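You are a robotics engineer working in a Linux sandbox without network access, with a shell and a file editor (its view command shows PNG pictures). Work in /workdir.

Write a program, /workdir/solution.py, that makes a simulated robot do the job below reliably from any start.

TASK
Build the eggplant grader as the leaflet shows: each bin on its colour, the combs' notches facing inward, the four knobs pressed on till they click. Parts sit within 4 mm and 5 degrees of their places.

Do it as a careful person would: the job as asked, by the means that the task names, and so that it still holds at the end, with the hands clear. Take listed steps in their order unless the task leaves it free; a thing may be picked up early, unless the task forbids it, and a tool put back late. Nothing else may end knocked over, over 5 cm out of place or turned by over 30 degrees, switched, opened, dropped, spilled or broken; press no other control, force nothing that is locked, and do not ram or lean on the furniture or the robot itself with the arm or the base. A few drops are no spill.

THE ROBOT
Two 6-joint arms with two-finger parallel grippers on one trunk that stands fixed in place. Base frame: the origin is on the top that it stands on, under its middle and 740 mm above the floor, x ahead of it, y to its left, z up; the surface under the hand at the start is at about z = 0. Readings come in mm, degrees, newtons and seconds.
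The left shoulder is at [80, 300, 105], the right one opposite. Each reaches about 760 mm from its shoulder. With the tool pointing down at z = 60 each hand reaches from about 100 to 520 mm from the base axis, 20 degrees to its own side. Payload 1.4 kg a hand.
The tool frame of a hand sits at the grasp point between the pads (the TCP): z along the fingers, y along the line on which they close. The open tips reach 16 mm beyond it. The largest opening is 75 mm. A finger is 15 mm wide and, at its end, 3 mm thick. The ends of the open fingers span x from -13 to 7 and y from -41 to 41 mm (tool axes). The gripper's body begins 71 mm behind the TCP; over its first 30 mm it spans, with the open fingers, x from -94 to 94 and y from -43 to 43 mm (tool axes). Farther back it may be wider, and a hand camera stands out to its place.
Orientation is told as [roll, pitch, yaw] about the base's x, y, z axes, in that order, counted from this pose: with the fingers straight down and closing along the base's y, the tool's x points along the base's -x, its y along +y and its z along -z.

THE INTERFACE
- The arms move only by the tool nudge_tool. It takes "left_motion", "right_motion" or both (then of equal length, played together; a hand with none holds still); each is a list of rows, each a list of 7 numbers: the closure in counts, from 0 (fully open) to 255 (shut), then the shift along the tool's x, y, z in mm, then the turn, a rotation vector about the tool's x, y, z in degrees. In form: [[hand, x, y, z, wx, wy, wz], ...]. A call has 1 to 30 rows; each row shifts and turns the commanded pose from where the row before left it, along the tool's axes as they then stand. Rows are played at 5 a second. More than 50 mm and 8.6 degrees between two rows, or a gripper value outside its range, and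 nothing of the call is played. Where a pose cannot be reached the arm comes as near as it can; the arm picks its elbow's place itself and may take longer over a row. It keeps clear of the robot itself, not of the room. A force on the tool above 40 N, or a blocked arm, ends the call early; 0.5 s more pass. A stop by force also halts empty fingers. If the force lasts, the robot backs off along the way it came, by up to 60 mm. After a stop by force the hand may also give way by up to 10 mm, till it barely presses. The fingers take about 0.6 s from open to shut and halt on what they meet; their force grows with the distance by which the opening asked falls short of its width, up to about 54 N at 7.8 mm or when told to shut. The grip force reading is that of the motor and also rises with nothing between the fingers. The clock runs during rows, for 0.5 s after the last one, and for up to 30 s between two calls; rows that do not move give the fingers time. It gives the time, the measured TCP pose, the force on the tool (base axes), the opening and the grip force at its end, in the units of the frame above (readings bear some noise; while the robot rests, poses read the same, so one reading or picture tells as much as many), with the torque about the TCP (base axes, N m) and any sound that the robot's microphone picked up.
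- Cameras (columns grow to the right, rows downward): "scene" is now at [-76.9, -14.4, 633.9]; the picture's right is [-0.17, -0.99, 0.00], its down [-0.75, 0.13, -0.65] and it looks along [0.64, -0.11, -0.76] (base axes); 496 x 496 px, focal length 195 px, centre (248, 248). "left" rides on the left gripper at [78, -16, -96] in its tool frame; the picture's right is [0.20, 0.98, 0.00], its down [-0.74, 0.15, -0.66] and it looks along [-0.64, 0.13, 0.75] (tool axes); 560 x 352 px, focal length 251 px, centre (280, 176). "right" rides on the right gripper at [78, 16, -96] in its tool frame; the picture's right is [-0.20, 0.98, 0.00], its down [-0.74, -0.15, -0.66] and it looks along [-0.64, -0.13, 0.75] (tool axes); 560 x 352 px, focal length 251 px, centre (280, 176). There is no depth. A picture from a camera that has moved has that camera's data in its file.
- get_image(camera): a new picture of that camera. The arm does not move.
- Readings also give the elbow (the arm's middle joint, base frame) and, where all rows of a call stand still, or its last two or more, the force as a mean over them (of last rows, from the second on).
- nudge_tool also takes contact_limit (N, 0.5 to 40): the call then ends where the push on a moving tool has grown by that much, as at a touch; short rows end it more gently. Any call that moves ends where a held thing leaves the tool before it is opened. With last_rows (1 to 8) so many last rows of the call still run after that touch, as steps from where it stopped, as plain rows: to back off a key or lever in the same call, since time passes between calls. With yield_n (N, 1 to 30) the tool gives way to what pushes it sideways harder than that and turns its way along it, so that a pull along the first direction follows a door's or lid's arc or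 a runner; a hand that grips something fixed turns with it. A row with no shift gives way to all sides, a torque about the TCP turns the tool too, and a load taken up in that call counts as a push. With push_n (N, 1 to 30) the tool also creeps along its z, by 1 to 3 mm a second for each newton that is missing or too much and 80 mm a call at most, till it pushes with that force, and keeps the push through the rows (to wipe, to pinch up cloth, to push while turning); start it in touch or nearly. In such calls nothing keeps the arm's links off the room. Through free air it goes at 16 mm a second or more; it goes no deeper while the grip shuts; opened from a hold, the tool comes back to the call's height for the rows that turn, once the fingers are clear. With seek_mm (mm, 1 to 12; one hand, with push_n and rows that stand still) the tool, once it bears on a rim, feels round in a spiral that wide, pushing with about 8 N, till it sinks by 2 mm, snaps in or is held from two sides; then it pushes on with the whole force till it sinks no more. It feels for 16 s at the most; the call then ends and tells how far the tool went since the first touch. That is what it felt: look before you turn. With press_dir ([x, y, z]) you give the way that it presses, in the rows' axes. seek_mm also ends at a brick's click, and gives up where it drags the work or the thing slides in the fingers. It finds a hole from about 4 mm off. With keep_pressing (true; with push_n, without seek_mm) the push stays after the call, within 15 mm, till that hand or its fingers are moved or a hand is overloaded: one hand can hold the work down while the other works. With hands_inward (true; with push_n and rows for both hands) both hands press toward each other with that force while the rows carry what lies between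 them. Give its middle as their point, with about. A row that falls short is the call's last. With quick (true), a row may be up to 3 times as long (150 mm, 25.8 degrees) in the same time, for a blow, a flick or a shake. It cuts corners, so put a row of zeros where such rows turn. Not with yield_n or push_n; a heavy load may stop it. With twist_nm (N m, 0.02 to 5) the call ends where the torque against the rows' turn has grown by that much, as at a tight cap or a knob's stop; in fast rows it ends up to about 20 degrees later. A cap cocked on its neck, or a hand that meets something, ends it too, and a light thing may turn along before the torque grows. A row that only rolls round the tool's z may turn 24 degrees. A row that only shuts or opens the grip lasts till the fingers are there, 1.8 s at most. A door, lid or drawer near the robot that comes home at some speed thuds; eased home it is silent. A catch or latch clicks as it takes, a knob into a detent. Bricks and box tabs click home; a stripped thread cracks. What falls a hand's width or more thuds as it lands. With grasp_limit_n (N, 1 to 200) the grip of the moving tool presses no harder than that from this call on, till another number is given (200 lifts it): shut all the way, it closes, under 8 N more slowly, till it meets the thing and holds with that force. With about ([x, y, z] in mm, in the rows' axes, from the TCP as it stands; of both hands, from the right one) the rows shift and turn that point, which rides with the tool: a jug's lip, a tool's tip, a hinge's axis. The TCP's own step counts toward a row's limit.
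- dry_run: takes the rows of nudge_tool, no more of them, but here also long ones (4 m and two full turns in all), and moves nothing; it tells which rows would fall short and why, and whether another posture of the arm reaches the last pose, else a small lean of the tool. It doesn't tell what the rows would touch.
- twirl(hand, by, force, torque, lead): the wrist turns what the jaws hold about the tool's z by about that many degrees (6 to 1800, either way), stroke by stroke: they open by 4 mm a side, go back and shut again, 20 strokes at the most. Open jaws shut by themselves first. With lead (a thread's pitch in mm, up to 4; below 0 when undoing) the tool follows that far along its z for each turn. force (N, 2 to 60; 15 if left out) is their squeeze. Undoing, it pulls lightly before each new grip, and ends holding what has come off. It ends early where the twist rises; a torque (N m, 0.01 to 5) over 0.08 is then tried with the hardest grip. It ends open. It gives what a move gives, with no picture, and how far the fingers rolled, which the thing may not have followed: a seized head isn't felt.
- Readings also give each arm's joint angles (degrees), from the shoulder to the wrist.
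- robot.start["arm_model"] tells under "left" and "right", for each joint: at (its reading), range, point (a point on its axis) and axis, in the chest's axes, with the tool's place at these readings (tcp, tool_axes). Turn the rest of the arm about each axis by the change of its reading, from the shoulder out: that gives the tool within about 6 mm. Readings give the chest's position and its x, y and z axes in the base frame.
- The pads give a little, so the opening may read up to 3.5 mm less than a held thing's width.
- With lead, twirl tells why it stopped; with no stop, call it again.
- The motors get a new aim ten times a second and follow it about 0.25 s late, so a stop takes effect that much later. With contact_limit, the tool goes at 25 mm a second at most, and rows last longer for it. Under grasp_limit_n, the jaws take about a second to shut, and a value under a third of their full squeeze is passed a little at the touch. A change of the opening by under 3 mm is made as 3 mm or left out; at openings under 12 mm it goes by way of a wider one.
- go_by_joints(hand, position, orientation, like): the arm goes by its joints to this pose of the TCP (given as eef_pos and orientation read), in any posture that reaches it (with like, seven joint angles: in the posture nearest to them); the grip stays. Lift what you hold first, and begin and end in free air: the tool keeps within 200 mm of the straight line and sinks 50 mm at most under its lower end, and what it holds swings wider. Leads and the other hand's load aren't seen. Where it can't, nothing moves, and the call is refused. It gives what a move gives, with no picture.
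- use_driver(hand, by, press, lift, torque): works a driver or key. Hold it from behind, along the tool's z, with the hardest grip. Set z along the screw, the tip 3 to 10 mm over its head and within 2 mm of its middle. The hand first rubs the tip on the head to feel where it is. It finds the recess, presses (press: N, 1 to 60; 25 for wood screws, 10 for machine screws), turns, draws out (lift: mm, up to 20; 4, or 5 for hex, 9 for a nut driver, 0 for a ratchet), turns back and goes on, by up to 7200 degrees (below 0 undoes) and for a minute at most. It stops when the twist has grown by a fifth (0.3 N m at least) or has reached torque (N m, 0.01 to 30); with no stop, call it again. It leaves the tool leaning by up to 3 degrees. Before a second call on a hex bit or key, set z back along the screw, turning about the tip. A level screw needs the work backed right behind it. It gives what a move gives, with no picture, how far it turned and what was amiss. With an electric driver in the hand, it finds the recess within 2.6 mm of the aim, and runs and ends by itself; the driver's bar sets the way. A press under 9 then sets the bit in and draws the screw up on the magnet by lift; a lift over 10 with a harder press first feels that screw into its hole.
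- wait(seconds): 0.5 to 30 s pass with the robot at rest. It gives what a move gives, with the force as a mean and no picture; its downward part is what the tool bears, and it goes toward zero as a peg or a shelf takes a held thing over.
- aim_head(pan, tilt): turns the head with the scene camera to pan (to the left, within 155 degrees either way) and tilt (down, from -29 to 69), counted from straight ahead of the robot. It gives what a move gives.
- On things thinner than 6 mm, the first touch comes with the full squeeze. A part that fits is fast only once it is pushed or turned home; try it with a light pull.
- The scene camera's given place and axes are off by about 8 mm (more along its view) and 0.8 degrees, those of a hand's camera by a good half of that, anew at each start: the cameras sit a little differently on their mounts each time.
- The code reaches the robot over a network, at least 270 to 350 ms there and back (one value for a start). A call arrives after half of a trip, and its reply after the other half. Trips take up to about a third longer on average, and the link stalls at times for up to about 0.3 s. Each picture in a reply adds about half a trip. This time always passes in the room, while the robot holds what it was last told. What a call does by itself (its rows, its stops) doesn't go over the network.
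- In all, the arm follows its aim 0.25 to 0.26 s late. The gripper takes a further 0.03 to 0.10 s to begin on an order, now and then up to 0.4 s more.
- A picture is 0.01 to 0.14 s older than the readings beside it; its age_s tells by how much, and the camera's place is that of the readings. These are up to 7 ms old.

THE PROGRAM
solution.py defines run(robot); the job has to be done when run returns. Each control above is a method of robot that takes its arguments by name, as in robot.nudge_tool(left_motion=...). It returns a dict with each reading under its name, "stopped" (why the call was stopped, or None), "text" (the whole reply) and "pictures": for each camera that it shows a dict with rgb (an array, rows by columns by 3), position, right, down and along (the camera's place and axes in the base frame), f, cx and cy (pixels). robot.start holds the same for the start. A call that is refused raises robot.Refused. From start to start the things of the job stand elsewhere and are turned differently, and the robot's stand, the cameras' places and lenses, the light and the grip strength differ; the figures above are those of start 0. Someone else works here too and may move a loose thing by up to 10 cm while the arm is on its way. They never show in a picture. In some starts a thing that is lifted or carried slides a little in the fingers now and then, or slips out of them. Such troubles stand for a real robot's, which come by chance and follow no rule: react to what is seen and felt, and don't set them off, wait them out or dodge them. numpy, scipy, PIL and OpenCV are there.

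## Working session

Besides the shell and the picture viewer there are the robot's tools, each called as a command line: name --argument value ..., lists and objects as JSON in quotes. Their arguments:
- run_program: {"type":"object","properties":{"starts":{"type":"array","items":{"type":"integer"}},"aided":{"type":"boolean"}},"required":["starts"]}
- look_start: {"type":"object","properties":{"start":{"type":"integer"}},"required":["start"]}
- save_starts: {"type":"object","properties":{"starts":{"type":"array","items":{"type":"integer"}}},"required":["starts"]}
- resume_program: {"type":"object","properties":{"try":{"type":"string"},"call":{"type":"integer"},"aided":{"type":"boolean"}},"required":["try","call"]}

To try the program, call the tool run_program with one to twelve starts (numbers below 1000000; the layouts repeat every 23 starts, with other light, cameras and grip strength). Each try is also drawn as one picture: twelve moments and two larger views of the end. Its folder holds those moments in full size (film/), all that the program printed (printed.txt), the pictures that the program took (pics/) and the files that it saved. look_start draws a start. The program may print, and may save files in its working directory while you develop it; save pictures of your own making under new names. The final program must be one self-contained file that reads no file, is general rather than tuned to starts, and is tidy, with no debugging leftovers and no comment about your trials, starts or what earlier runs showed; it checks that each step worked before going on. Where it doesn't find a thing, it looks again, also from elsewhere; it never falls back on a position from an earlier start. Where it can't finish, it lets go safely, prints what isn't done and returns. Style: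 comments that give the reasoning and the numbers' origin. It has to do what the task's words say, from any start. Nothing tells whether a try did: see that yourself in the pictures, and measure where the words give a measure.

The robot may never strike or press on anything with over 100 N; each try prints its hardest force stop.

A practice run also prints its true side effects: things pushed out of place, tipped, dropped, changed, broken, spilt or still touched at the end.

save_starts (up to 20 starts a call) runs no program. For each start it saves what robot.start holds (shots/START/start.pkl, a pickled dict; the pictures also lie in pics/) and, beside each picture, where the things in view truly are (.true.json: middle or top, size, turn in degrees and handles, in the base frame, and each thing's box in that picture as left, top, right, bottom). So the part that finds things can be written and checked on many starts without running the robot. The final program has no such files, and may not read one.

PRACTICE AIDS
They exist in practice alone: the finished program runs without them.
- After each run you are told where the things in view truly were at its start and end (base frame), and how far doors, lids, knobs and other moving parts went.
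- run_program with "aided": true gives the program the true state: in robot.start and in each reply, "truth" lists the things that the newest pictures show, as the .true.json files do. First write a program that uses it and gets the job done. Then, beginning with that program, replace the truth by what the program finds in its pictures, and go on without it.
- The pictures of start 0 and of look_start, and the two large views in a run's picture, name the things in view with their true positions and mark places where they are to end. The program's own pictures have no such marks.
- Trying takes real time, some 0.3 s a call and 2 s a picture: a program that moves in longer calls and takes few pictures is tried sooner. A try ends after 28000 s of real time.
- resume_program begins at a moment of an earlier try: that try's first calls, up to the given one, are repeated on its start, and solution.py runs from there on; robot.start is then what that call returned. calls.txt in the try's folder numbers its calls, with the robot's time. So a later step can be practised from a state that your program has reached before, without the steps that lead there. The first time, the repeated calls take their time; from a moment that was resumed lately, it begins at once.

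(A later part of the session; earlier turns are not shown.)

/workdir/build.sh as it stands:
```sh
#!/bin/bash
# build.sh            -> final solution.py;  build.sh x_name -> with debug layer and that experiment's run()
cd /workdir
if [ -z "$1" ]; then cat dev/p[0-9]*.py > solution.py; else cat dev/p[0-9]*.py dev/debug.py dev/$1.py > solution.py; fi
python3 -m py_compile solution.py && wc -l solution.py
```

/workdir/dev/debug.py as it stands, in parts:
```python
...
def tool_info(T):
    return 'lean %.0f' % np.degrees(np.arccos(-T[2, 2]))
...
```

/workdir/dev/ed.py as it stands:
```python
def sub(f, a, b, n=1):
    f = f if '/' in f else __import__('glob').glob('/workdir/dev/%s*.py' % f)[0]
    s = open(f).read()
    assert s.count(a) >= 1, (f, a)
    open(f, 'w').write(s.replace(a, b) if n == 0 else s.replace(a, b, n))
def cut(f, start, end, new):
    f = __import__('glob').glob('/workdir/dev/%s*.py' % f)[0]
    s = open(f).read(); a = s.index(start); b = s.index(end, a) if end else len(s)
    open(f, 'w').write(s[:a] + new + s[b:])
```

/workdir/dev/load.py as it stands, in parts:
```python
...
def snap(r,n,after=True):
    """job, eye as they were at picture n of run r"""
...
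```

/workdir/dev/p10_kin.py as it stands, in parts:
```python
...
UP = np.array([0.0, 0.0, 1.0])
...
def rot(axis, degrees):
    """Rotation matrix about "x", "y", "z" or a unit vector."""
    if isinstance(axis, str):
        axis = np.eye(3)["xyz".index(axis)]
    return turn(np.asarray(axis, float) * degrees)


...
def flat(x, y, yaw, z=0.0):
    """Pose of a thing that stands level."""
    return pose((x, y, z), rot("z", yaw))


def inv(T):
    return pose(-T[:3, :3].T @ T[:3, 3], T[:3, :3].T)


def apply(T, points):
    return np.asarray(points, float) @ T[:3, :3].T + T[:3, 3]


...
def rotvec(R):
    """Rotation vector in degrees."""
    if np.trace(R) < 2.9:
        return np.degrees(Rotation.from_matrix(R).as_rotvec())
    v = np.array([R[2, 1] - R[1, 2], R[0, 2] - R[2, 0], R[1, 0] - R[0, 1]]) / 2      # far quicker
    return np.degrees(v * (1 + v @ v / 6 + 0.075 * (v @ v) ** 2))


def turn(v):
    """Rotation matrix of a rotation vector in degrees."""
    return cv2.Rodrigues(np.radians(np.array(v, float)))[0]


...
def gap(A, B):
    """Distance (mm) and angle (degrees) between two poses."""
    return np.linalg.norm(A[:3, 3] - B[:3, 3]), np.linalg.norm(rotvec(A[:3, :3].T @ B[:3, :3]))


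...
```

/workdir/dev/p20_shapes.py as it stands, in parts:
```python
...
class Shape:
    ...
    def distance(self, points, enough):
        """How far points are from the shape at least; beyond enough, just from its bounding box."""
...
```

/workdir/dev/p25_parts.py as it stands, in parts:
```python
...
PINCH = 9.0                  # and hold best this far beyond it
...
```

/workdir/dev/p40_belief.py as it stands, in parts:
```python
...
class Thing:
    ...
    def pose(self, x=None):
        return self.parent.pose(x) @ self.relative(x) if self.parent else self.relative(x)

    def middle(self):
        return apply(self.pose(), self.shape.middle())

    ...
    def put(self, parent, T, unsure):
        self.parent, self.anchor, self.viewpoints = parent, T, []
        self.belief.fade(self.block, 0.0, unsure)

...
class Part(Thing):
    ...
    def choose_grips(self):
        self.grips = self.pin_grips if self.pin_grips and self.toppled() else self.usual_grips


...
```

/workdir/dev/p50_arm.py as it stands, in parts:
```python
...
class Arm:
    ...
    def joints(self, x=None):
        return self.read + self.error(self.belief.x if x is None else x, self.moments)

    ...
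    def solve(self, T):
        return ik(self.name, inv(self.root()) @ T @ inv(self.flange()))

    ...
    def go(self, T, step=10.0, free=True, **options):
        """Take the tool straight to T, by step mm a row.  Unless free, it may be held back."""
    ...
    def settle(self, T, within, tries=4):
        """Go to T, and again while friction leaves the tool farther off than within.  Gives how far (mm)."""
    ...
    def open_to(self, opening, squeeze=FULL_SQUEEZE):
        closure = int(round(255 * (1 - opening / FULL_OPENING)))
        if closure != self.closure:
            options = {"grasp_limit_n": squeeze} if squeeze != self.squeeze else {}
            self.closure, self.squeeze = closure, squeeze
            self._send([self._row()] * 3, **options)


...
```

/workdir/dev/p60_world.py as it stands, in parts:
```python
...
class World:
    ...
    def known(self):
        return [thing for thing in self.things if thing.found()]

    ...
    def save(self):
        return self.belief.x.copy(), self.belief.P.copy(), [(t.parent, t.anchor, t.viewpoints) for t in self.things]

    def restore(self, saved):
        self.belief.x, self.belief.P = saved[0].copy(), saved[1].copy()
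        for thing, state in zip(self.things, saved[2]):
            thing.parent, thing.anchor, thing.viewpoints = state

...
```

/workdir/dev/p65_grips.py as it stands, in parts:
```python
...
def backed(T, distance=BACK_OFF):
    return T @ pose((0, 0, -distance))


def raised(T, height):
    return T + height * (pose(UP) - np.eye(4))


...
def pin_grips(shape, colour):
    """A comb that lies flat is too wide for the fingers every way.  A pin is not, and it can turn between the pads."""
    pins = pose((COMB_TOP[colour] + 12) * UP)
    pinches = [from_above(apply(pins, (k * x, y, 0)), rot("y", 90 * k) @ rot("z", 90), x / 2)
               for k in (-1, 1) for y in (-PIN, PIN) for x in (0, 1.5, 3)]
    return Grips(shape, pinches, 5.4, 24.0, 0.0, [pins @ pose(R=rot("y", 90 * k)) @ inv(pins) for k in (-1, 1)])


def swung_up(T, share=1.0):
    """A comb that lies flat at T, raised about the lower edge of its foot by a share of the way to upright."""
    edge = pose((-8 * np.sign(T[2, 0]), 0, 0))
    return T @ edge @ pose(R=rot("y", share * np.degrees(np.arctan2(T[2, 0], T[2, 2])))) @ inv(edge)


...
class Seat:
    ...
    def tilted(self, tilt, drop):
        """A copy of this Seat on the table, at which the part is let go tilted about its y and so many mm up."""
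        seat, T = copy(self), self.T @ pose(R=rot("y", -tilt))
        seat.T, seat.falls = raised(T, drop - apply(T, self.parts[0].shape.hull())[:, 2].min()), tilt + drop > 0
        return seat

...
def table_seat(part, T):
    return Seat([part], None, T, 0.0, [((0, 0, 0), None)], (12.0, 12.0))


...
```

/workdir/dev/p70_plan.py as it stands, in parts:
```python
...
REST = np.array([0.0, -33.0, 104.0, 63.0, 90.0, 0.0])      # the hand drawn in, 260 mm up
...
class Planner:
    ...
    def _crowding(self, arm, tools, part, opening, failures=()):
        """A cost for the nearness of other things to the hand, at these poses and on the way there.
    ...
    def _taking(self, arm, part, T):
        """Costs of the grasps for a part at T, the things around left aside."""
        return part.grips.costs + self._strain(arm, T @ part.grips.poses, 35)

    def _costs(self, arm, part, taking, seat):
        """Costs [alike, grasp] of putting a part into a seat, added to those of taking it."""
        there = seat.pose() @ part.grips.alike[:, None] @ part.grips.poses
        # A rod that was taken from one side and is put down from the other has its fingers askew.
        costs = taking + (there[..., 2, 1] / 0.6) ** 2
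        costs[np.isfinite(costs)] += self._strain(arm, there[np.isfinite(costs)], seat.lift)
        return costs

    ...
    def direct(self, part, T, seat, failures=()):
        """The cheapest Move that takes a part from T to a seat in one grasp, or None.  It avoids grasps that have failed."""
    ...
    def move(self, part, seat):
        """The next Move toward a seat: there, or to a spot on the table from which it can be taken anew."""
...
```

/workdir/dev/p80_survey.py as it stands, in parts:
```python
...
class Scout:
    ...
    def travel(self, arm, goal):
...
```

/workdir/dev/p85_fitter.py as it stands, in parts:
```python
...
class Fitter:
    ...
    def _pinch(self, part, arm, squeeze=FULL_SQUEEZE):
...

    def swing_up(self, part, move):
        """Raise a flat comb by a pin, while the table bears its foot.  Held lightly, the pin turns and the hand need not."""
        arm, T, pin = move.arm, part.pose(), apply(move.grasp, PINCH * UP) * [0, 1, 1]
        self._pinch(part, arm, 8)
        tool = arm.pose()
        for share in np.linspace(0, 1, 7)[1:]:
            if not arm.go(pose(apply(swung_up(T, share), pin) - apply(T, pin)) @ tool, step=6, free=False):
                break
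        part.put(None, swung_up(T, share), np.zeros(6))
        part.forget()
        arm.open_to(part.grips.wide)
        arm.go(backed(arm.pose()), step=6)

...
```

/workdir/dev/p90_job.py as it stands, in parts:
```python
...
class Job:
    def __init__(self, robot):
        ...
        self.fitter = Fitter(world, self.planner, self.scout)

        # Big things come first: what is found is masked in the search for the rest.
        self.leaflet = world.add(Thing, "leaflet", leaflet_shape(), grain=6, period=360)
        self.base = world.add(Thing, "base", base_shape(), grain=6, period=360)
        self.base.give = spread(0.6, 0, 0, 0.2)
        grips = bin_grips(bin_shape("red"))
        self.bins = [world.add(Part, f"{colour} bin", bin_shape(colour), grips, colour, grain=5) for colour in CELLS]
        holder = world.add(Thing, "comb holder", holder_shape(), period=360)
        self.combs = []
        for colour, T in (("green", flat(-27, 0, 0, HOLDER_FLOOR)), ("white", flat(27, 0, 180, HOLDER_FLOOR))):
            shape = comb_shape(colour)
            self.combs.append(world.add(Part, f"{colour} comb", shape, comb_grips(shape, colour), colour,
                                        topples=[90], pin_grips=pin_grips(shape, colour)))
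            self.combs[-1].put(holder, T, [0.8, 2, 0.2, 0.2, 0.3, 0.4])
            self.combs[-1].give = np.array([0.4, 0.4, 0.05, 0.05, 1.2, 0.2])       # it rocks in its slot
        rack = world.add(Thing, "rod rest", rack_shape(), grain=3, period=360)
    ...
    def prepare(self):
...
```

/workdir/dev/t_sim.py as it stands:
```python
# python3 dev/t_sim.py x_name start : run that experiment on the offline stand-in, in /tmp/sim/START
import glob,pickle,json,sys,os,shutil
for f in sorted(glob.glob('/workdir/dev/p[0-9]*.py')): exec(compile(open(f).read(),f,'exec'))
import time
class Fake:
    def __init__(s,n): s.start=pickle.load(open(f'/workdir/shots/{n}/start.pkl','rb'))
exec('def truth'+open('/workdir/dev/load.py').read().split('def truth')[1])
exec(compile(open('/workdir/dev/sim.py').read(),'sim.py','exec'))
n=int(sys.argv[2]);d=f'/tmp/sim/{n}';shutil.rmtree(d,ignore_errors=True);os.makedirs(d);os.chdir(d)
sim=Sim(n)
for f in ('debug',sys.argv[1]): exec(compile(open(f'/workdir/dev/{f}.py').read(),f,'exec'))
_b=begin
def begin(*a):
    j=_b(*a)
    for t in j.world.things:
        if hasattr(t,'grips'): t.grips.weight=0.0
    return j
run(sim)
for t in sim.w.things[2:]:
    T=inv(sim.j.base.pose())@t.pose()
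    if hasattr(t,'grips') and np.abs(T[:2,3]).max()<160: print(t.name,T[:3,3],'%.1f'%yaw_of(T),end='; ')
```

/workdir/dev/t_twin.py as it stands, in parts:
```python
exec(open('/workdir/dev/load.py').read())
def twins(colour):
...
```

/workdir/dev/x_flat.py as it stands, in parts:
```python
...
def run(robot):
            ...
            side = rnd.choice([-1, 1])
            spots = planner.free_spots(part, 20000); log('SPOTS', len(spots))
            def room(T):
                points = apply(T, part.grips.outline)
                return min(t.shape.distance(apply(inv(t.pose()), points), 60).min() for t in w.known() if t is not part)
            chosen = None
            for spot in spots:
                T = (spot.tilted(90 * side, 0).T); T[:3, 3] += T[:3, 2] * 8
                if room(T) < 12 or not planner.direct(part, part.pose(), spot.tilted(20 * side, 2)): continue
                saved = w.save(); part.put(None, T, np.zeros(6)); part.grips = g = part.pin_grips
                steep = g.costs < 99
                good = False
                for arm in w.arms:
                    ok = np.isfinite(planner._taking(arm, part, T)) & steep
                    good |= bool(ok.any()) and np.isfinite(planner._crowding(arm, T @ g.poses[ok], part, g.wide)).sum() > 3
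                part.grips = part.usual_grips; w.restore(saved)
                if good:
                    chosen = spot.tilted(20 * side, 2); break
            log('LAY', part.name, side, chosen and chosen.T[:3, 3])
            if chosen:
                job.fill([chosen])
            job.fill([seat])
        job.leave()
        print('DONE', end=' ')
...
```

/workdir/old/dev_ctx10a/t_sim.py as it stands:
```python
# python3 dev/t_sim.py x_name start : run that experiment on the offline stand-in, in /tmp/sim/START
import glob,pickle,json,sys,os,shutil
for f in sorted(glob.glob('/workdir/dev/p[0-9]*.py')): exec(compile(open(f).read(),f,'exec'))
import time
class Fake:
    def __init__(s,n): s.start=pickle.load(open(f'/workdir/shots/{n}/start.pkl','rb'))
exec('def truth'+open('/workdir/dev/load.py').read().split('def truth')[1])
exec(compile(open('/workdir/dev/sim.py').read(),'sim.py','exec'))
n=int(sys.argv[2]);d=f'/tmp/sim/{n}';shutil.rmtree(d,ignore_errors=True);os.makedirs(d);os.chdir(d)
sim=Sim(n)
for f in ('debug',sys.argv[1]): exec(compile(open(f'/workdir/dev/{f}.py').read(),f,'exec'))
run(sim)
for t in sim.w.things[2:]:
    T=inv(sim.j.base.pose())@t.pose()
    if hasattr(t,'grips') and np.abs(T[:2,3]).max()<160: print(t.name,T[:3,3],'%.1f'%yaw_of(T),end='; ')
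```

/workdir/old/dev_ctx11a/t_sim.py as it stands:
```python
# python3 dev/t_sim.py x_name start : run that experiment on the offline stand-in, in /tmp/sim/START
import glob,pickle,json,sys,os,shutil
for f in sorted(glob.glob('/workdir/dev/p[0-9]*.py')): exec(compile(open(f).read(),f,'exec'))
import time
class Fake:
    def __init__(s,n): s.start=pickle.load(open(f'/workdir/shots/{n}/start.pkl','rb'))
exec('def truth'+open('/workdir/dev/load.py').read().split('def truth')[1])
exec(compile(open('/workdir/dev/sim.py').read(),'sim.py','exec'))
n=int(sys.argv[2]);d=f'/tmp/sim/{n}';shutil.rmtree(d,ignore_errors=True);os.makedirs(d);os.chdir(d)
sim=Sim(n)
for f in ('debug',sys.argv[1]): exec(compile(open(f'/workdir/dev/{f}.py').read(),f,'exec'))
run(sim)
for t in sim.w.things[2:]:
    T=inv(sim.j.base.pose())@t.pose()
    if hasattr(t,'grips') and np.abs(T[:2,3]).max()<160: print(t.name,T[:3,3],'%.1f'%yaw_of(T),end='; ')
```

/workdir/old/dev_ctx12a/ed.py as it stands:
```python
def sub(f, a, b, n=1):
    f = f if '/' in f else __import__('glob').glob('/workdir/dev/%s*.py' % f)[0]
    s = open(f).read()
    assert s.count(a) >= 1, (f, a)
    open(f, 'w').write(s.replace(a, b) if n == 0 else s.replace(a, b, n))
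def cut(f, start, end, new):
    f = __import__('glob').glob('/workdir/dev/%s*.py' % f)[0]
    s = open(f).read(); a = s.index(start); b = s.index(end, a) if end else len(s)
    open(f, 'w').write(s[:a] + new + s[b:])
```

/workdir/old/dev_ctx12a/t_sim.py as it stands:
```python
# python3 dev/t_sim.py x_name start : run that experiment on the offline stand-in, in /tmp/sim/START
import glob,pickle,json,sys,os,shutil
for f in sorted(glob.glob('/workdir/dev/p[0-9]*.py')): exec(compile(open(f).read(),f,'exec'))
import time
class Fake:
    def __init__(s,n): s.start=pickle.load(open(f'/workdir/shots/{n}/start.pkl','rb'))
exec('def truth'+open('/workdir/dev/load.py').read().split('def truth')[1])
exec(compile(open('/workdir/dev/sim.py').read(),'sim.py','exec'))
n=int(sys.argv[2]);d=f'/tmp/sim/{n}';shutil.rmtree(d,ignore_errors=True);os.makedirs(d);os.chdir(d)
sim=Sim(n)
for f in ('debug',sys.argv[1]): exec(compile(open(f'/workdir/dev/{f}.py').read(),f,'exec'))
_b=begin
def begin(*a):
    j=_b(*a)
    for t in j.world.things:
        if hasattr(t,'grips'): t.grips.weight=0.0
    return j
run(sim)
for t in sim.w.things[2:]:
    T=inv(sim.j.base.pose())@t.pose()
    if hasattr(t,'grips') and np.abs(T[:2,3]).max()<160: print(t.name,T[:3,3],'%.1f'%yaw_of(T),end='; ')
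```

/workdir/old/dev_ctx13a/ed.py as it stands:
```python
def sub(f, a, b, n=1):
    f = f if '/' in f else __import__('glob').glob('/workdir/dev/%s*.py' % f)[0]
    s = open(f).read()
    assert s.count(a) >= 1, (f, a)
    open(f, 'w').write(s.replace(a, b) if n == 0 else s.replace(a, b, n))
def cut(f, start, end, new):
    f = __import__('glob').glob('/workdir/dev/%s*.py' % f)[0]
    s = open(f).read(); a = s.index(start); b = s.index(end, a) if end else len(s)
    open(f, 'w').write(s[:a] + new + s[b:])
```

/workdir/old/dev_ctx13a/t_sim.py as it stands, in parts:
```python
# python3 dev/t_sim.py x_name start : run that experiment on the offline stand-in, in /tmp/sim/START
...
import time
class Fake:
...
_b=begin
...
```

```bash
cd /workdir && export OMP_NUM_THREADS=1 && cat > dev/t_flat.py <<'EOF'
exec(open('/workdir/dev/load.py').read())
j,eye=snap('31_92',96);w=j.world;pl=j.planner
for a in w.arms: a.read=a.read+REST-a.joints(); a.held=None
rng=np.random.default_rng(1);H=j.combs[0].last_pose if False else [t for t in w.things if t.name=='comb holder'][0].pose()
for part in j.combs:
    saved=w.save();n=0
    while n<int(sys.argv[1]):
        side=rng.choice([90,-90]);T=H@flat(*rng.normal(size=3)*[50,25,20]);T=table_seat(part,T).tilted(side,0).T
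        for up in range(0,40,2):
            pts=apply(raised(T,up),np.r_[part.usual_grips.outline,[[x,y,z] for x in (-8,8) for y in range(-100,101,20) for z in range(0,80,15)]])
            if min(t.shape.distance(apply(inv(t.pose()),pts),60).min() for t in w.known() if t is not part)>0.1: break
        else: continue
        T=raised(T,up);n+=1;part.put(None,T,np.zeros(6));part.choose_grips();m=pl.move(part,None);why=''
        if not m:
            g=part.grips;seat=table_seat(part,swung_up(T))
            for a in w.arms:
                tk=pl._taking(a,part,T);ok=np.isfinite(tk);c=pl._costs(a,part,tk,seat).min(0);ok2=np.isfinite(c)
                why+=' %s take %d end %d'%(a.name[0],ok.sum(),ok2.sum())
                if ok2.any(): why+=' crowd %d'%np.isfinite(pl._crowding(a,T@g.poses[ok2],part,g.wide)).sum()
        print(part.colour,apply(T,part.shape.middle()).round(),T[:2,2].round(1),m and '%s %.1f %s'%(m.arm.name[0],m.cost,tool_info(part.pose()@m.grasp)),why)
    w.restore(saved)
EOF
python3 dev/t_flat.py 12
```

```text
green [319. 174.  30.] [0.3 1. ] None  l take 46 end 0 r take 0 end 0
green [285. 198.  30.] [-0.2  1. ] l 1.8 lean 23 
green [265. 186.  30.] [-0.1  1. ] l 2.4 lean 23 
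green [287. 187.  30.] [-0.1  1. ] l 2.3 lean 30 
green [263. 253.  30.] [-0.2  1. ] None  l take 43 end 9 crowd 0 r take 0 end 0
green [366. 137.  40.] [0.7 0.7] None  l take 20 end 0 r take 0 end 0
green [266. 309.  24.] [-0.  1.] None  l take 46 end 0 r take 0 end 0
green [325.  87.  46.] [-0.2 -1. ] r 1.9 lean 45 
green [309. 238.  30.] [-0.4  0.9] l 5.6 lean 45 
green [227. 234.  30.] [-0.2  1. ] None  l take 23 end 12 crowd 0 r take 0 end 0
green [261. 206.  30.] [0.1 1. ] l 3.1 lean 30 
green [288. 135.  30.] [ 0.2 -1. ] r 3.5 lean 45 
white [255. 197.  30.] [-0.4  0.9] l 2.4 lean 45 
white [247. 180.  30.] [-0.4  0.9] l 2.6 lean 45 
white [292. 130.  30.] [-0.2 -1. ] None  l take 28 end 0 r take 12 end 12 crowd 0
white [257.  96.  30.] [ 0. -1.] r 2.6 lean 45 
white [263. 191.  30.] [-0.2  1. ] l 2.7 lean 45 
white [242. 211.  30.] [-0.4  0.9] None  l take 27 end 12 crowd 0 r take 0 end 0
white [308. 195.  30.] [-0.  1.] l 1.5 lean 30 
white [267. 167.  30.] [-0.2  1. ] l 2.7 lean 45 
white [277. 178.  30.] [-0.4  0.9] l 2.6 lean 45 
white [256. 314.  22.] [-0.2  1. ] None  l take 48 end 15 crowd 0 r take 0 end 0
white [249. 180.  30.] [-0.4  0.9] l 2.6 lean 45 
white [277. 152.  30.] [ 0.7 -0.7] l 4.6 lean 7 
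```

```bash
cd /workdir && export OMP_NUM_THREADS=1 && cat > /tmp/e5.py <<'EOF'
exec(open('/workdir/dev/ed.py').read())
sub('p65', '''[pins @ pose(R=rot("y", 90 * k)) @ inv(pins) for k in (-1, 1)])''', '''
                 [pins @ pose(R=rot("y", k * angle)) @ inv(pins) for k in (-1, 1) for angle in range(45, 136, 15)])''')
sub('p65', '''24.0, 0.0, 
''', '''24.0, 0.0,
''')
cut('p85', '''    def swing_up''', '''        part.put(None, swung_up''', '''    def swing_up(self, part, move):
        """Raise a flat comb by a pin, while the table bears its foot.  Held lightly, the pin turns between the pads."""
        arm, T, pin = move.arm, part.pose(), pose(apply(move.grasp, PINCH * UP) * [0, 1, 1])
        self._pinch(part, arm, 8)
        grasp, turning = inv(T @ pin) @ arm.pose(), rotvec(move.alike[:3, :3])
        for share in np.linspace(0, 1, 7)[1:]:
            if not arm.go(swung_up(T, share) @ pin @ pose(R=turn(share * turning)) @ grasp, step=6, free=False):
                break
''')
f='/workdir/dev/x_flat.py'
cut_a=open(f).read(); a=cut_a.index("                steep = "); b=cut_a.index("                part.grips = part.usual_grips")
open(f,'w').write(cut_a[:a]+"                good = planner.move(part, None)\n"+cut_a[b:])
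sub(f, "if room(T) < 12 or not planner.direct(part, part.pose(), spot.tilted(20 * side, 2)): continue", "m = room(T) > 12 and spot.T[0, 3] > 200 and planner.direct(part, part.pose(), spot.tilted(20 * side, 2))\n                if not m or m.cost > 5.5: continue")
EOF
python3 /tmp/e5.py; python3 dev/t_flat.py 12 | grep -c None;  timeout 560 python3 dev/t_sim.py x_flat 0 2>&1 | tail -5 | cut -c1-300; grep -E "INSTALL|MISHAP|LAY|LOCATED| move |SPOTS" /tmp/sim/0/log.txt | cut -c1-150 | tail -14
```

```text
4
DONE calls 287 pics 96 79s
yellow bin [-91.2   0.2  12.3] 180.0; orange bin [-30.7   0.2  12.5] -0.1; red bin [30.2  0.1 12.4] -180.0; blue bin [91.  -0.4 12.3] 179.9; green comb [-138.6    0.4   11.6] -0.0; white comb [139.3  -0.4  11.5] 179.9; knob [ 18. 149.   0.] 155.0; 
[156 p54 40s]  move right cost 0.7 via [ 279.3 -431.7] lean 0 grasp [  0.  -94.4 117.2] lean 15
[156 p54 40s] LAY green comb 1 [ 279.3 -431.7    4.7]
[156 p54 40s] INSTALL green comb [297.7 177.6   8.2] -> [ 279.3 -431.7    4.7]
[156 p54 40s]  move right cost 2.4 direct lean 45 grasp [  0.  -10.   84.2] lean 48
[192 p65 53s]  LOCATED green comb 
[192 p65 53s] INSTALL green comb [ 279.9 -431.7    4.8] -> [343.8  24.8  12. ]
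[192 p65 53s]  move right cost 1.5 direct lean 42 grasp [ 0.   0.  84.2] lean 38
[227 p77 67s] SPOTS 2033
[227 p77 67s]  move right cost 2.7 via [ 317.7 -454.4] lean 0 grasp [ 0.  94.4 92.6] lean 0
[227 p77 67s] LAY white comb -1 [ 317.7 -454.4    4.7]
[227 p77 67s] INSTALL white comb [305.7 123.9   8. ] -> [ 317.7 -454.4    4.7]
[227 p77 67s]  move right cost 0.9 direct lean 30 grasp [ 0.  10.  59.6] lean 36
[253 p84 71s] INSTALL white comb [ 318.3 -454.4    4.9] -> [ 344.1 -253.6   12.1]
[253 p84 71s]  move right cost 0.0 direct lean 21 grasp [ 0.   0.  59.6] lean 8
```

```bash
cd /workdir && export OMP_NUM_THREADS=1 && cat > dev/x_tmp.py <<'EOF'
def run(robot):
    job = begin(robot); w, scout, planner, fitter = job.world, job.scout, job.planner, job.fitter
    job.prepare()
    for b in job.bins + job.knobs: b.put(None, flat(500, 300, 0), np.zeros(6))
    part = job.combs[1]; T = table_seat(part, flat(330, -420, 100)).tilted(-90, 0).T
    part.put(None, T, np.zeros(6)); part.choose_grips(); m = planner.move(part, None); arm = m.arm
    arm.open_to(24); scout.travel(arm, arm.solve(backed(T @ m.grasp))); arm.settle(T @ m.grasp, 1)
    fitter._pinch = lambda part, arm, s: arm.open_to(0, s)
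    fitter.swing_up(part, m)
    print(gap(backed(m.seat.pose() @ m.alike @ m.grasp), arm.pose()), gap(part.last_pose, m.seat.pose()))
EOF
timeout 300 python3 dev/t_sim.py x_tmp 0 2>&1 | tail -5 | cut -c1-300; ./build.sh x_flat
```

```text
(np.float64(0.5216269551234897), np.float64(0.16834447347271692)) (np.float64(0.0), np.float64(0.0))
knob [ 18. 149.   0.] 155.0; 
3277 solution.py
```

run_program --starts '[0,2,3,5,7,13]' --aided true

```text
start 0: the program ran to its end; ended at 1010 s after 355 calls; force stops 0; side effects: none; picture: runs/033_start0/film.png
truly, at the start (base frame, mm): grader base middle [340.0, -113.0, 16.0], turned -90.0 degrees; size bin middle [221.0, -436.0, 20.0], turned 83.0 degrees; size bin middle [313.0, -337.0, 20.0], turned -99.0 degrees; size bin middle [372.0, -554.0, 20.0], turned -86.0 degrees; size bin middle [535.0, -525.0, 20.0], turned 28.0 degrees; tall comb middle [294.0, 179.0, 72.0], turned -82.0 degrees; keeper bar middle [291.0, 252.0, 7.0], turned -93.0 degrees; short comb middle [302.0, 125.0, 60.0], turned -82.0 degrees; keeper bar middle [228.0, 321.0, 7.0], turned 79.0 degrees; grading rod middle [522.0, 238.0, 18.0], turned 176.0 degrees; grading rod middle [553.0, 236.0, 18.0], turned 176.0 degrees; grading rod middle [584.0, 234.0, 18.0], turned 176.0 degrees; grading rod middle [615.0, 232.0, 18.0], turned 176.0 degrees; push knob middle [490.0, -319.0, 9.0], turned 126.0 degrees; push knob middle [240.0, -563.0, 9.0], turned 131.0 degrees; push knob middle [489.0, -131.0, 9.0], turned 65.0 degrees
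truly, at the end (base frame, mm): grader base middle [340.0, -113.0, 16.0], turned -90.0 degrees; size bin middle [341.0, -22.0, 32.0], turned 90.0 degrees; size bin middle [340.0, -83.0, 32.0], turned -90.0 degrees; size bin middle [342.0, -145.0, 32.0], turned 90.0 degrees; size bin middle [342.0, -205.0, 32.0], turned 90.0 degrees; tall comb middle [408.0, -427.0, 8.0], turned 55.0 degrees; keeper bar middle [291.0, 252.0, 7.0], turned -93.0 degrees; short comb middle [302.0, 126.0, 60.0], turned -82.0 degrees; keeper bar middle [228.0, 321.0, 7.0], turned 79.0 degrees; grading rod middle [522.0, 238.0, 18.0], turned 176.0 degrees; grading rod middle [553.0, 236.0, 18.0], turned 176.0 degrees; grading rod middle [584.0, 234.0, 18.0], turned 176.0 degrees; grading rod middle [615.0, 232.0, 18.0], turned 176.0 degrees; grader leaflet middle [641.0, -166.0, 133.0], turned -89.0 degrees; desk fan middle [515.0, 708.0, 280.0], turned -110.0 degrees; comb holder middle [298.0, 152.0, 11.0], turned -82.0 degrees
no way to take the green comb to its place; trying anew
no way to take the green comb to its place; trying anew
no way to take the green comb to its place; trying anew
no way to take the green comb to its place; trying anew
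no way to take the green comb to its place; trying anew
no way to take the green comb to its place; trying anew
no way to take the green comb to its place; trying anew
no way to take the green comb to its place; trying anew
no way to take the green comb to its place; trying anew
no way to take the green comb to its place; trying anew
no way to take the green comb to its place; trying anew
no way to take the green comb to its place; trying anew
no way to take the green comb to its place; trying anew
no way to take the green comb to its place; trying anew
.py", line 3271, in run
    job.fill([seat])
    ~~~~~~~~^^^^^^^^
  File "solution.py", line 3013, in fill
    raise Mishap("too many tries have failed")
<run_path>.Mishap: too many tries have failed

calls 355 pics 123 839s

start 2: the program ran to its end; ended at 1311 s after 491 calls; force stops 0; side effects: none; picture: runs/033_start2/film.png
truly, at the start (base frame, mm): grader base middle [313.0, -98.0, 16.0], turned -94.0 degrees; size bin middle [441.0, -473.0, 20.0], turned -4.0 degrees; size bin middle [213.0, -344.0, 20.0], turned -81.0 degrees; size bin middle [313.0, -545.0, 20.0], turned 172.0 degrees; size bin middle [611.0, -484.0, 20.0], turned 21.0 degrees; tall comb middle [302.0, 173.0, 72.0], turned -87.0 degrees; keeper bar middle [349.0, 231.0, 7.0], turned -86.0 degrees; short comb middle [304.0, 119.0, 60.0], turned -87.0 degrees; keeper bar middle [306.0, 357.0, 7.0], turned 38.0 degrees; grading rod middle [548.0, 238.0, 18.0], turned 173.0 degrees; grading rod middle [579.0, 234.0, 18.0], turned 173.0 degrees; grading rod middle [610.0, 230.0, 18.0], turned 173.0 degrees; grading rod middle [640.0, 226.0, 18.0], turned 173.0 degrees; push knob middle [465.0, -348.0, 9.0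], turned 174.0 degrees; push knob middle [410.0, -324.0, 9.0], turned -148.0 degrees; comb holder middle [303.0, 146.0, 11.0], turned -87.0 degrees
truly, at the end (base frame, mm): grader base middle [313.0, -98.0, 16.0], turned -94.0 degrees; size bin middle [317.0, -4.0, 32.0], turned 87.0 degrees; size bin middle [314.0, -67.0, 32.0], turned -94.0 degrees; size bin middle [309.0, -128.0, 32.0], turned -95.0 degrees; size bin middle [305.0, -187.0, 32.0], turned 86.0 degrees; tall comb middle [322.0, 41.0, 76.0], turned -94.0 degrees; keeper bar middle [349.0, 231.0, 7.0], turned -86.0 degrees; short comb middle [497.0, -67.0, 15.0], turned -177.0 degrees; keeper bar middle [306.0, 357.0, 7.0], turned 38.0 degrees; grading rod middle [548.0, 238.0, 18.0], turned 173.0 degrees; grading rod middle [579.0, 234.0, 18.0], turned 173.0 degrees; grading rod middle [610.0, 230.0, 18.0], turned 173.0 degrees; grading rod middle [640.0, 226.0, 18.0], turned 173.0 degrees; push knob middle [446.0, 19.0, 9.0], turned -96.0 degrees; push knob middle [240.0, -437.0, 9.0], turned -143.0 degrees; grader leaflet middle [654.0, -160.0, 133.0], turned -90.0 degrees
truly, parts that move: desk fan speed dial turns from 0 (shut) to 120 (open) degrees: 0 at the start, 0 to 0 on the way, 0 at the end
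no way to take the white comb to its place; trying anew
no way to take the white comb to its place; trying anew
no way to take the white comb to its place; trying anew
no way to take the white comb to its place; trying anew
no way to take the white comb to its place; trying anew
no way to take the white comb to its place; trying anew
no way to take the white comb to its place; trying anew
no way to take the white comb to its place; trying anew
.py", line 3271, in run
    job.fill([seat])
    ~~~~~~~~^^^^^^^^
  File "solution.py", line 3013, in fill
    raise Mishap("too many tries have failed")
<run_path>.Mishap: too many tries have failed

calls 491 pics 150 1113s

start 3: the program ran to its end; ended at 1846 s after 638 calls; force stops 0; side effects: none; picture: runs/033_start3/film.png
truly, at the start (base frame, mm): grader base middle [363.0, -64.0, 16.0], turned -89.0 degrees; size bin middle [210.0, -381.0, 20.0], turned -77.0 degrees; size bin middle [318.0, -284.0, 20.0], turned -86.0 degrees; size bin middle [272.0, -534.0, 20.0], turned 79.0 degrees; size bin middle [625.0, -414.0, 20.0], turned 130.0 degrees; tall comb middle [327.0, 214.0, 72.0], turned -87.0 degrees; keeper bar middle [247.0, 330.0, 7.0], turned -95.0 degrees; short comb middle [330.0, 160.0, 60.0], turned -87.0 degrees; keeper bar middle [402.0, 375.0, 7.0], turned -6.0 degrees; grading rod middle [507.0, 316.0, 18.0], turned 165.0 degrees; grading rod middle [537.0, 308.0, 18.0], turned 165.0 degrees; grading rod middle [567.0, 299.0, 18.0], turned 165.0 degrees; grading rod middle [596.0, 291.0, 18.0], turned 165.0 degrees; push knob middle [471.0, -329.0, 9.0], turned -174.0 degrees; push knob middle [474.0, -268.0, 9.0], turned 105.0 degrees; push knob middle [507.0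, -175.0, 9.0], turned -90.0 degrees
truly, at the end (base frame, mm): grader base middle [374.0, -65.0, 16.0], turned -87.0 degrees; size bin middle [369.0, 26.0, 32.0], turned -87.0 degrees; size bin middle [371.0, -34.0, 32.0], turned -87.0 degrees; size bin middle [378.0, -94.0, 32.0], turned -87.0 degrees; size bin middle [381.0, -160.0, 32.0], turned -87.0 degrees; tall comb middle [366.0, 74.0, 76.0], turned -87.0 degrees; keeper bar middle [247.0, 330.0, 7.0], turned -95.0 degrees; short comb middle [181.0, -443.0, 8.0], turned -6.0 degrees; keeper bar middle [402.0, 375.0, 7.0], turned -6.0 degrees; grading rod middle [507.0, 316.0, 18.0], turned 165.0 degrees; grading rod middle [537.0, 308.0, 18.0], turned 165.0 degrees; grading rod middle [567.0, 299.0, 18.0], turned 165.0 degrees; grading rod middle [596.0, 291.0, 18.0], turned 165.0 degrees; push knob middle [428.0, -425.0, 9.0], turned 3.0 degrees; comb holder middle [329.0, 187.0, 11.0], turned -87.0 degrees; rod rest middle [551.0, 304.0, 9.0], turned -105.0 degrees
no way to take the green comb to its place; trying anew
the fingers missed the white comb; trying anew
no way to take the white comb to its place; trying anew
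no way to take the white comb to its place; trying anew
no way to take the white comb to its place; trying anew
no way to take the white comb to its place; trying anew
no way to take the white comb to its place; trying anew
no way to take the white comb to its place; trying anew
no way to take the white comb to its place; trying anew
no way to take the white comb to its place; trying anew
no way to take the white comb to its place; trying anew
no way to take the white comb to its place; trying anew
no way to take the white comb to its place; trying anew
no way to take the white comb to its place; trying anew
no way to take the white comb to its place; trying anew
.py", line 3271, in run
    job.fill([seat])
    ~~~~~~~~^^^^^^^^
  File "solution.py", line 3013, in fill
    raise Mishap("too many tries have failed")
<run_path>.Mishap: too many tries have failed

calls 638 pics 189 1553s

start 5: the program ran to its end; ended at 1636 s after 641 calls; force stops 0; side effects: none; picture: runs/033_start5/film.png
truly, at the start (base frame, mm): grader base middle [349.0, -101.0, 16.0], turned -91.0 degrees; size bin middle [286.0, -411.0, 20.0], turned -87.0 degrees; size bin middle [278.0, -311.0, 20.0], turned -90.0 degrees; size bin middle [539.0, -557.0, 20.0], turned -156.0 degrees; size bin middle [261.0, -539.0, 20.0], turned 103.0 degrees; tall comb middle [319.0, 187.0, 72.0], turned -89.0 degrees; keeper bar middle [339.0, 343.0, 7.0], turned 70.0 degrees; short comb middle [320.0, 133.0, 60.0], turned -89.0 degrees; keeper bar middle [344.0, 259.0, 7.0], turned 83.0 degrees; grading rod middle [518.0, 220.0, 18.0], turned -173.0 degrees; grading rod middle [549.0, 223.0, 18.0], turned -173.0 degrees; grading rod middle [580.0, 227.0, 18.0], turned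 -173.0 degrees; grading rod middle [611.0, 230.0, 18.0], turned -173.0 degrees; push knob middle [434.0, -378.0, 9.0], turned 165.0 degrees; push knob middle [457.0, -310.0, 9.0], turned -9.0 degrees; push knob middle [178.0, -66.0, 9.0], turned 71.0 degrees
truly, at the end (base frame, mm): grader base middle [349.0, -100.0, 16.0], turned -91.0 degrees; size bin middle [352.0, -5.0, 32.0], turned -91.0 degrees; size bin middle [352.0, -68.0, 32.0], turned -91.0 degrees; size bin middle [349.0, -128.0, 32.0], turned -91.0 degrees; size bin middle [346.0, -190.0, 32.0], turned 89.0 degrees; tall comb middle [350.0, 39.0, 76.0], turned -90.0 degrees; keeper bar middle [339.0, 343.0, 7.0], turned 70.0 degrees; short comb middle [342.0, -345.0, 8.0], turned 77.0 degrees; keeper bar middle [344.0, 259.0, 7.0], turned 83.0 degrees; grading rod middle [518.0, 220.0, 18.0], turned -173.0 degrees; grading rod middle [549.0, 223.0, 18.0], turned -173.0 degrees; grading rod middle [580.0, 227.0, 18.0], turned -173.0 degrees; grading rod middle [611.0, 230.0, 18.0], turned -173.0 degrees; push knob middle [178.0, -66.0, 9.0], turned 71.0 degrees; push knob middle [155.0, -174.0, 9.0], turned -147.0 degrees; comb holder middle [320.0, 160.0, 11.0], turned -89.0 degrees
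.py", line 3271, in run
    job.fill([seat])
    ~~~~~~~~^^^^^^^^
  File "solution.py", line 3013, in fill
    raise Mishap("too many tries have failed")
<run_path>.Mishap: too many tries have failed

calls 641 pics 173 1361s

start 7: the program ran to its end; ended at 658 s after 286 calls; force stops 0; side effects: none; picture: runs/033_start7/film.png
truly, at the start (base frame, mm): grader base middle [341.0, -21.0, 16.0], turned -88.0 degrees; size bin middle [242.0, -351.0, 20.0], turned -90.0 degrees; size bin middle [209.0, -273.0, 20.0], turned 89.0 degrees; size bin middle [115.0, -482.0, 20.0], turned -79.0 degrees; size bin middle [478.0, -429.0, 20.0], turned -100.0 degrees; tall comb middle [292.0, 263.0, 72.0], turned -87.0 degrees; keeper bar middle [295.0, 330.0, 7.0], turned -83.0 degrees; short comb middle [295.0, 209.0, 60.0], turned -87.0 degrees; keeper bar middle [163.0, 451.0, 7.0], turned -122.0 degrees; grading rod middle [498.0, 325.0, 18.0], turned -167.0 degrees; grading rod middle [528.0, 333.0, 18.0], turned -167.0 degrees; grading rod middle [558.0, 340.0, 18.0], turned -167.0 degrees; grading rod middle [588.0, 347.0, 18.0], turned -167.0 degrees; push knob middle [461.0, -272.0, 9.0], turned 13.0 degrees; push knob middle [363.0, -381.0, 9.0], turned 17.0 degrees; push knob middle [416.0, -237.0, 9.0], turned 178.0 degrees
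truly, at the end (base frame, mm): grader base middle [341.0, -21.0, 16.0], turned -88.0 degrees; size bin middle [338.0, 69.0, 32.0], turned -88.0 degrees; size bin middle [341.0, 10.0, 32.0], turned -89.0 degrees; size bin middle [341.0, -50.0, 32.0], turned 92.0 degrees; size bin middle [344.0, -112.0, 32.0], turned -88.0 degrees; tall comb middle [337.0, 117.0, 76.0], turned -88.0 degrees; keeper bar middle [295.0, 330.0, 7.0], turned -83.0 degrees; short comb middle [345.0, -160.0, 64.0], turned -88.0 degrees; keeper bar middle [163.0, 451.0, 7.0], turned -122.0 degrees; grading rod middle [498.0, 325.0, 18.0], turned -167.0 degrees; grading rod middle [528.0, 333.0, 18.0], turned -167.0 degrees; grading rod middle [558.0, 340.0, 18.0], turned -167.0 degrees; grading rod middle [588.0, 347.0, 18.0], turned -167.0 degrees; push knob middle [363.0, -381.0, 9.0], turned 17.0 degrees; push knob middle [416.0, -237.0, 9.0], turned 178.0 degrees; push knob middle [423.0, -338.0, 9.0], turned -122.0 degrees
DONE calls 286 pics 93 597s

start 13: the program ran to its end; ended at 1017 s after 357 calls; force stops 0; side effects: none; picture: runs/033_start13/film.png
truly, at the start (base frame, mm): grader base middle [353.0, -108.0, 16.0], turned -84.0 degrees; size bin middle [248.0, -426.0, 20.0], turned -95.0 degrees; size bin middle [303.0, -338.0, 20.0], turned -94.0 degrees; size bin middle [220.0, -579.0, 20.0], turned -149.0 degrees; size bin middle [418.0, -425.0, 20.0], turned -87.0 degrees; tall comb middle [332.0, 170.0, 72.0], turned -81.0 degrees; keeper bar middle [228.0, 260.0, 7.0], turned -84.0 degrees; short comb middle [340.0, 117.0, 60.0], turned -81.0 degrees; keeper bar middle [285.0, 382.0, 7.0], turned 54.0 degrees; grading rod middle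 [523.0, 262.0, 18.0], turned 176.0 degrees; grading rod middle [554.0, 260.0, 18.0], turned 176.0 degrees; grading rod middle [585.0, 258.0, 18.0], turned 176.0 degrees; grading rod middle [616.0, 256.0, 18.0], turned 176.0 degrees; push knob middle [544.0, -423.0, 9.0], turned -110.0 degrees; push knob middle [386.0, -492.0, 9.0], turned 19.0 degrees; push knob middle [474.0, -530.0, 9.0], turned -129.0 degrees
truly, at the end (base frame, mm): grader base middle [353.0, -108.0, 16.0], turned -84.0 degrees; size bin middle [346.0, -17.0, 32.0], turned -85.0 degrees; size bin middle [351.0, -78.0, 32.0], turned -84.0 degrees; size bin middle [358.0, -139.0, 32.0], turned -84.0 degrees; size bin middle [363.0, -198.0, 32.0], turned -85.0 degrees; tall comb middle [394.0, -343.0, 8.0], turned 97.0 degrees; keeper bar middle [228.0, 260.0, 7.0], turned -84.0 degrees; short comb middle [340.0, 117.0, 60.0], turned -81.0 degrees; keeper bar middle [285.0, 382.0, 7.0], turned 54.0 degrees; grading rod middle [523.0, 262.0, 18.0], turned 176.0 degrees; grading rod middle [554.0, 260.0, 18.0], turned 176.0 degrees; grading rod middle [585.0, 258.0, 18.0], turned 176.0 degrees; grading rod middle [616.0, 256.0, 18.0], turned 176.0 degrees; push knob middle [544.0, -423.0, 9.0], turned -110.0 degrees; push knob middle [386.0, -492.0, 9.0], turned 19.0 degrees; push knob middle [474.0, -530.0, 9.0], turned -129.0 degrees
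no way to take the green comb to its place; trying anew
no way to take the green comb to its place; trying anew
no way to take the green comb to its place; trying anew
no way to take the green comb to its place; trying anew
no way to take the green comb to its place; trying anew
no way to take the green comb to its place; trying anew
no way to take the green comb to its place; trying anew
no way to take the green comb to its place; trying anew
no way to take the green comb to its place; trying anew
no way to take the green comb to its place; trying anew
no way to take the green comb to its place; trying anew
no way to take the green comb to its place; trying anew
no way to take the green comb to its place; trying anew
.py", line 3271, in run
    job.fill([seat])
    ~~~~~~~~^^^^^^^^
  File "solution.py", line 3013, in fill
    raise Mishap("too many tries have failed")
<run_path>.Mishap: too many tries have failed

calls 357 pics 124 855s
```

```bash
cd /workdir; for s in 2 5 3; do echo "== $s"; awk '/LAY/{f=1} f' runs/033_start$s/log.txt | grep -E "LAY|INSTALL|MISHAP|LOCATED|CALL| move " | sed -E 's/ +/ /g; s/\[ /[/g; s/ \]/]/g; s/ [0-9]+s\]/]/' | cut -c1-150 | head -24; done
```

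```text
== 2
[156 p53] LAY green comb 1 None
[156 p53] INSTALL green comb [300.9 174.5 8.1] -> [320.8 39.9 12.3]
[156 p53] move left cost 0.3 direct lean 23 grasp [0. 0. 84.2] lean 22
[197 p66] move right cost 1.6 via [437.2 -440.1] lean 8 grasp [1.5 94.4 92.6] lean 38
[197 p66] LAY white comb 1 [437.2 -440.1 4.7]
[197 p66] INSTALL white comb [303.9 120.3 8.3] -> [437.2 -440.1 4.7]
[197 p66] move right cost 1.0 direct lean 30 grasp [0. 10. 59.6] lean 36
[239 p77] LOCATED white comb TRUE [384.5 150.2 8.] z[0.0, 16.0] tilt 90 | est-true [3. -0. 2.7] z 1.9 19.5
[239 p77] INSTALL white comb [434.8 -444.6 9.5] -> [299.5 -237.3 11.8]
[239 p77] move right cost 1.0 via [435.5 -436.7] lean 8 grasp [0. 94.4 92.6] lean 38
[265 p83] LOCATED white comb TRUE [325.7 144.1 8.] z[0.0, 16.0] tilt 90 | est-true [1.9 0.2 1.9] z 0.4 19.3
[265 p83] INSTALL white comb [435.3 -384.9 7.8] -> [299.9 -237.8 11.8]
[265 p83] move right cost 1.2 via [436.2 -377.2] lean 1 grasp [0. 94.4 92.6] lean 15
[274 p85] CALL nudge_tool stopped in row 7 (right hand): the held thing left the tool; the commanded pose is now the measured one stopped in row 7 (ri
[287 p89] LOCATED white comb TRUE [325.9 142.1 8.] z[0.0, 16.0] tilt 90 | est-true [2. -0.8 0.9] z -0.8 18.5
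[287 p89] INSTALL white comb [432.6 -384.9 7.5] -> [300.1 -237.7 11.8]
[287 p89] move right cost 1.1 via [433.5 -377.1] lean 1 grasp [0. 94.4 92.6] lean 15
[313 p95] LOCATED white comb TRUE [241.4 132.2 24.] z[0.0, 48.0] tilt 90 | est-true [1.8 -1.3 0.3] z -0.3 48.9
[313 p95] INSTALL white comb [441.2 -302.4 22.8] -> [299.8 -237.2 11.9]
[313 p95] move right cost 2.1 via [442.9 -294.6] lean 9 grasp [0. 94.4 92.6] lean 46
[341 p101] LOCATED white comb TRUE [151.7 138.9 40.] z[0.0, 80.0] tilt 86 | est-true [2.1 -1.5 -1.3] z -1.6 79.0
[341 p101] INSTALL white comb [456.4 -214.7 34.3] -> [299.8 -237.3 11.8]
[341 p101] move right cost 3.0 via [457.5 -207.1] lean 50 grasp [0. 94.4 92.6] lean 54
[368 p107] LOCATED white comb TRUE [70. 131.2 42.] z[0.0, 85.0] tilt 83 | est-true [1.2 -1.2 -0.] z -1.1 85.1
== 5
[175 p60] LAY green comb 1 None
[175 p60] INSTALL green comb [311.2 183.9 8.4] -> [341.6 33. 12.]
[175 p60] move left cost 0.3 direct lean 23 grasp [0. 0. 84.2] lean 22
[214 p73] move right cost 1.4 via [410.8 -453.6] lean 8 grasp [1.5 94.4 92.6] lean 38
[214 p73] LAY white comb 1 [410.8 -453.6 4.7]
[214 p73] INSTALL white comb [312.2 130.4 8.] -> [410.8 -453.6 4.7]
[214 p73] move right cost 1.0 direct lean 38 grasp [0. 0. 59.6] lean 42
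[248 p84] LOCATED white comb TRUE [405.7 78.1 8.] z[0.0, 16.0] tilt 90 | est-true [3.5 -2.5 1.4] z -0.1 18.9
[248 p84] INSTALL white comb [408.8 -462.8 8.] -> [336.4 -243.5 11.5]
[248 p84] move right cost 1.4 via [409. -454.9] lean 8 grasp [1.5 94.4 92.6] lean 38
[265 p86] CALL nudge_tool None heard: thud
[276 p90] LOCATED white comb TRUE [388.7 75.8 8.] z[0.0, 16.0] tilt 90 | est-true [1.4 -2.7 1.6] z 0.2 18.9
[276 p90] INSTALL white comb [411.3 -444. 8.1] -> [337. -243.5 11.5]
[276 p90] move right cost 0.5 via [412.1 -436.1] lean 1 grasp [0. 94.4 92.6] lean 30
[301 p96] LOCATED white comb TRUE [336.7 75.9 8.] z[0.0, 16.0] tilt 90 | est-true [1.4 -1.9 2.4] z 1.6 19.2
[301 p96] INSTALL white comb [413. -391.9 9.8] -> [337. -243.5 11.5]
[301 p96] move right cost 1.3 via [413.7 -383.9] lean 1 grasp [0. 94.4 92.6] lean 15
[325 p102] LOCATED white comb TRUE [274.8 73.8 8.] z[0.0, 16.0] tilt 90 | est-true [2.9 -1.4 0.6] z -0.9 18.2
[325 p102] INSTALL white comb [414.9 -331.3 7.6] -> [337. -243. 11.5]
[325 p102] move right cost 1.8 via [416.2 -323.4] lean 1 grasp [1.5 94.4 92.6] lean 15
[356 p108] LOCATED white comb TRUE [239.7 76.2 17.] z[-5.0, 38.0] tilt 106 | est-true [3.3 -1.9 0.9] z -3.6 39.4
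[356 p108] INSTALL white comb [423.5 -299.5 30.5] -> [337.2 -242.6 11.5]
[356 p108] move right cost 2.2 via [426.2 -289.8] lean 8 grasp [1.5 94.4 92.6] lean 38
[387 p115] LOCATED white comb TRUE [243. 58.3 15.] z[-5.0, 35.0] tilt 104 | est-true [1.6 -2.6 5.6] z 0.4 40.8
== 3
[185 p61] LAY green comb -1 [201.4 -204.3 4.7]
[185 p61] INSTALL green comb [324.9 212. 7.7] -> [201.4 -204.3 4.7]
[185 p61] move left cost 0.7 direct lean 23 grasp [0. -10. 84.2] lean 30
[213 p68] INSTALL green comb [198.9 -202.4 4.7] -> [357.3 72.8 11.8]
[213 p68] move left cost 0.4 direct lean 30 grasp [0. -10. 84.2] lean 22
[217 p69] INSTALL green comb [198.8 -202.4 4.7] -> [357.4 72.8 11.8]
[233 p74] LOCATED green comb TRUE [140.4 -209.5 8.] z[0.0, 16.0] tilt 90 | est-true [-6.4 20.4 -0.7] z -3.0 17.5
[233 p74] move None
[233 p74] MISHAP no way to take the green comb to its place
[246 p78] LOCATED green comb TRUE [140.4 -209.5 8.] z[0.0, 16.0] tilt 90 | est-true [-0.9 -2.3 -0.2] z -2.4 18.0
[246 p78] INSTALL green comb [212.9 -195.2 6.8] -> [357.5 72.9 11.9]
[246 p78] move right cost 3.9 via [220.5 -193.5] lean 16 grasp [-1.5 -94.4 117.2] lean 30
[264 p80] CALL nudge_tool None heard: thud
[279 p84] LOCATED green comb TRUE [121.8 -186.2 8.] z[0.0, 16.0] tilt 90 | est-true [-0.2 0.1 1.1] z 0.2 18.1
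[279 p84] INSTALL green comb [239.9 -190. 8.5] -> [357.7 72.7 11.9]
[279 p84] move right cost 1.9 via [247.8 -189.9] lean 1 grasp [0. -94.4 117.2] lean 45
[310 p91] LOCATED green comb TRUE [98.9 -180.8 46.] z[17.0, 75.0] tilt 84 | est-true [-0. -0.2 -1.1] z 16.7 73.1
[310 p91] INSTALL green comb [229.7 -208.8 37.9] -> [357.6 72.8 11.9]
[310 p91] move left cost 2.0 via [234.6 -214.1] lean 39 grasp [0. 94.4 117.2] lean 60
[343 p98] LOCATED green comb TRUE [56.5 -186.1 17.] z[0.0, 33.0] tilt 91 | est-true [3. 0.8 -1.] z -3.7 35.7
[343 p98] INSTALL green comb [231.3 -160.4 17.] -> [357.3 73.1 12.]
[343 p98] move right cost 1.2 via [238.8 -163.6] lean 6 grasp [0. -94.4 117.2] lean 31
[373 p104] LOCATED green comb TRUE [84.8 -159.7 73.] z[0.0, 146.0] tilt 6 | est-true [3.8 3. -1.4] z -1.6 144.8
[373 p104] INSTALL green comb [211.2 -155.9 7.9] -> [357.3 73.2 12.]
```

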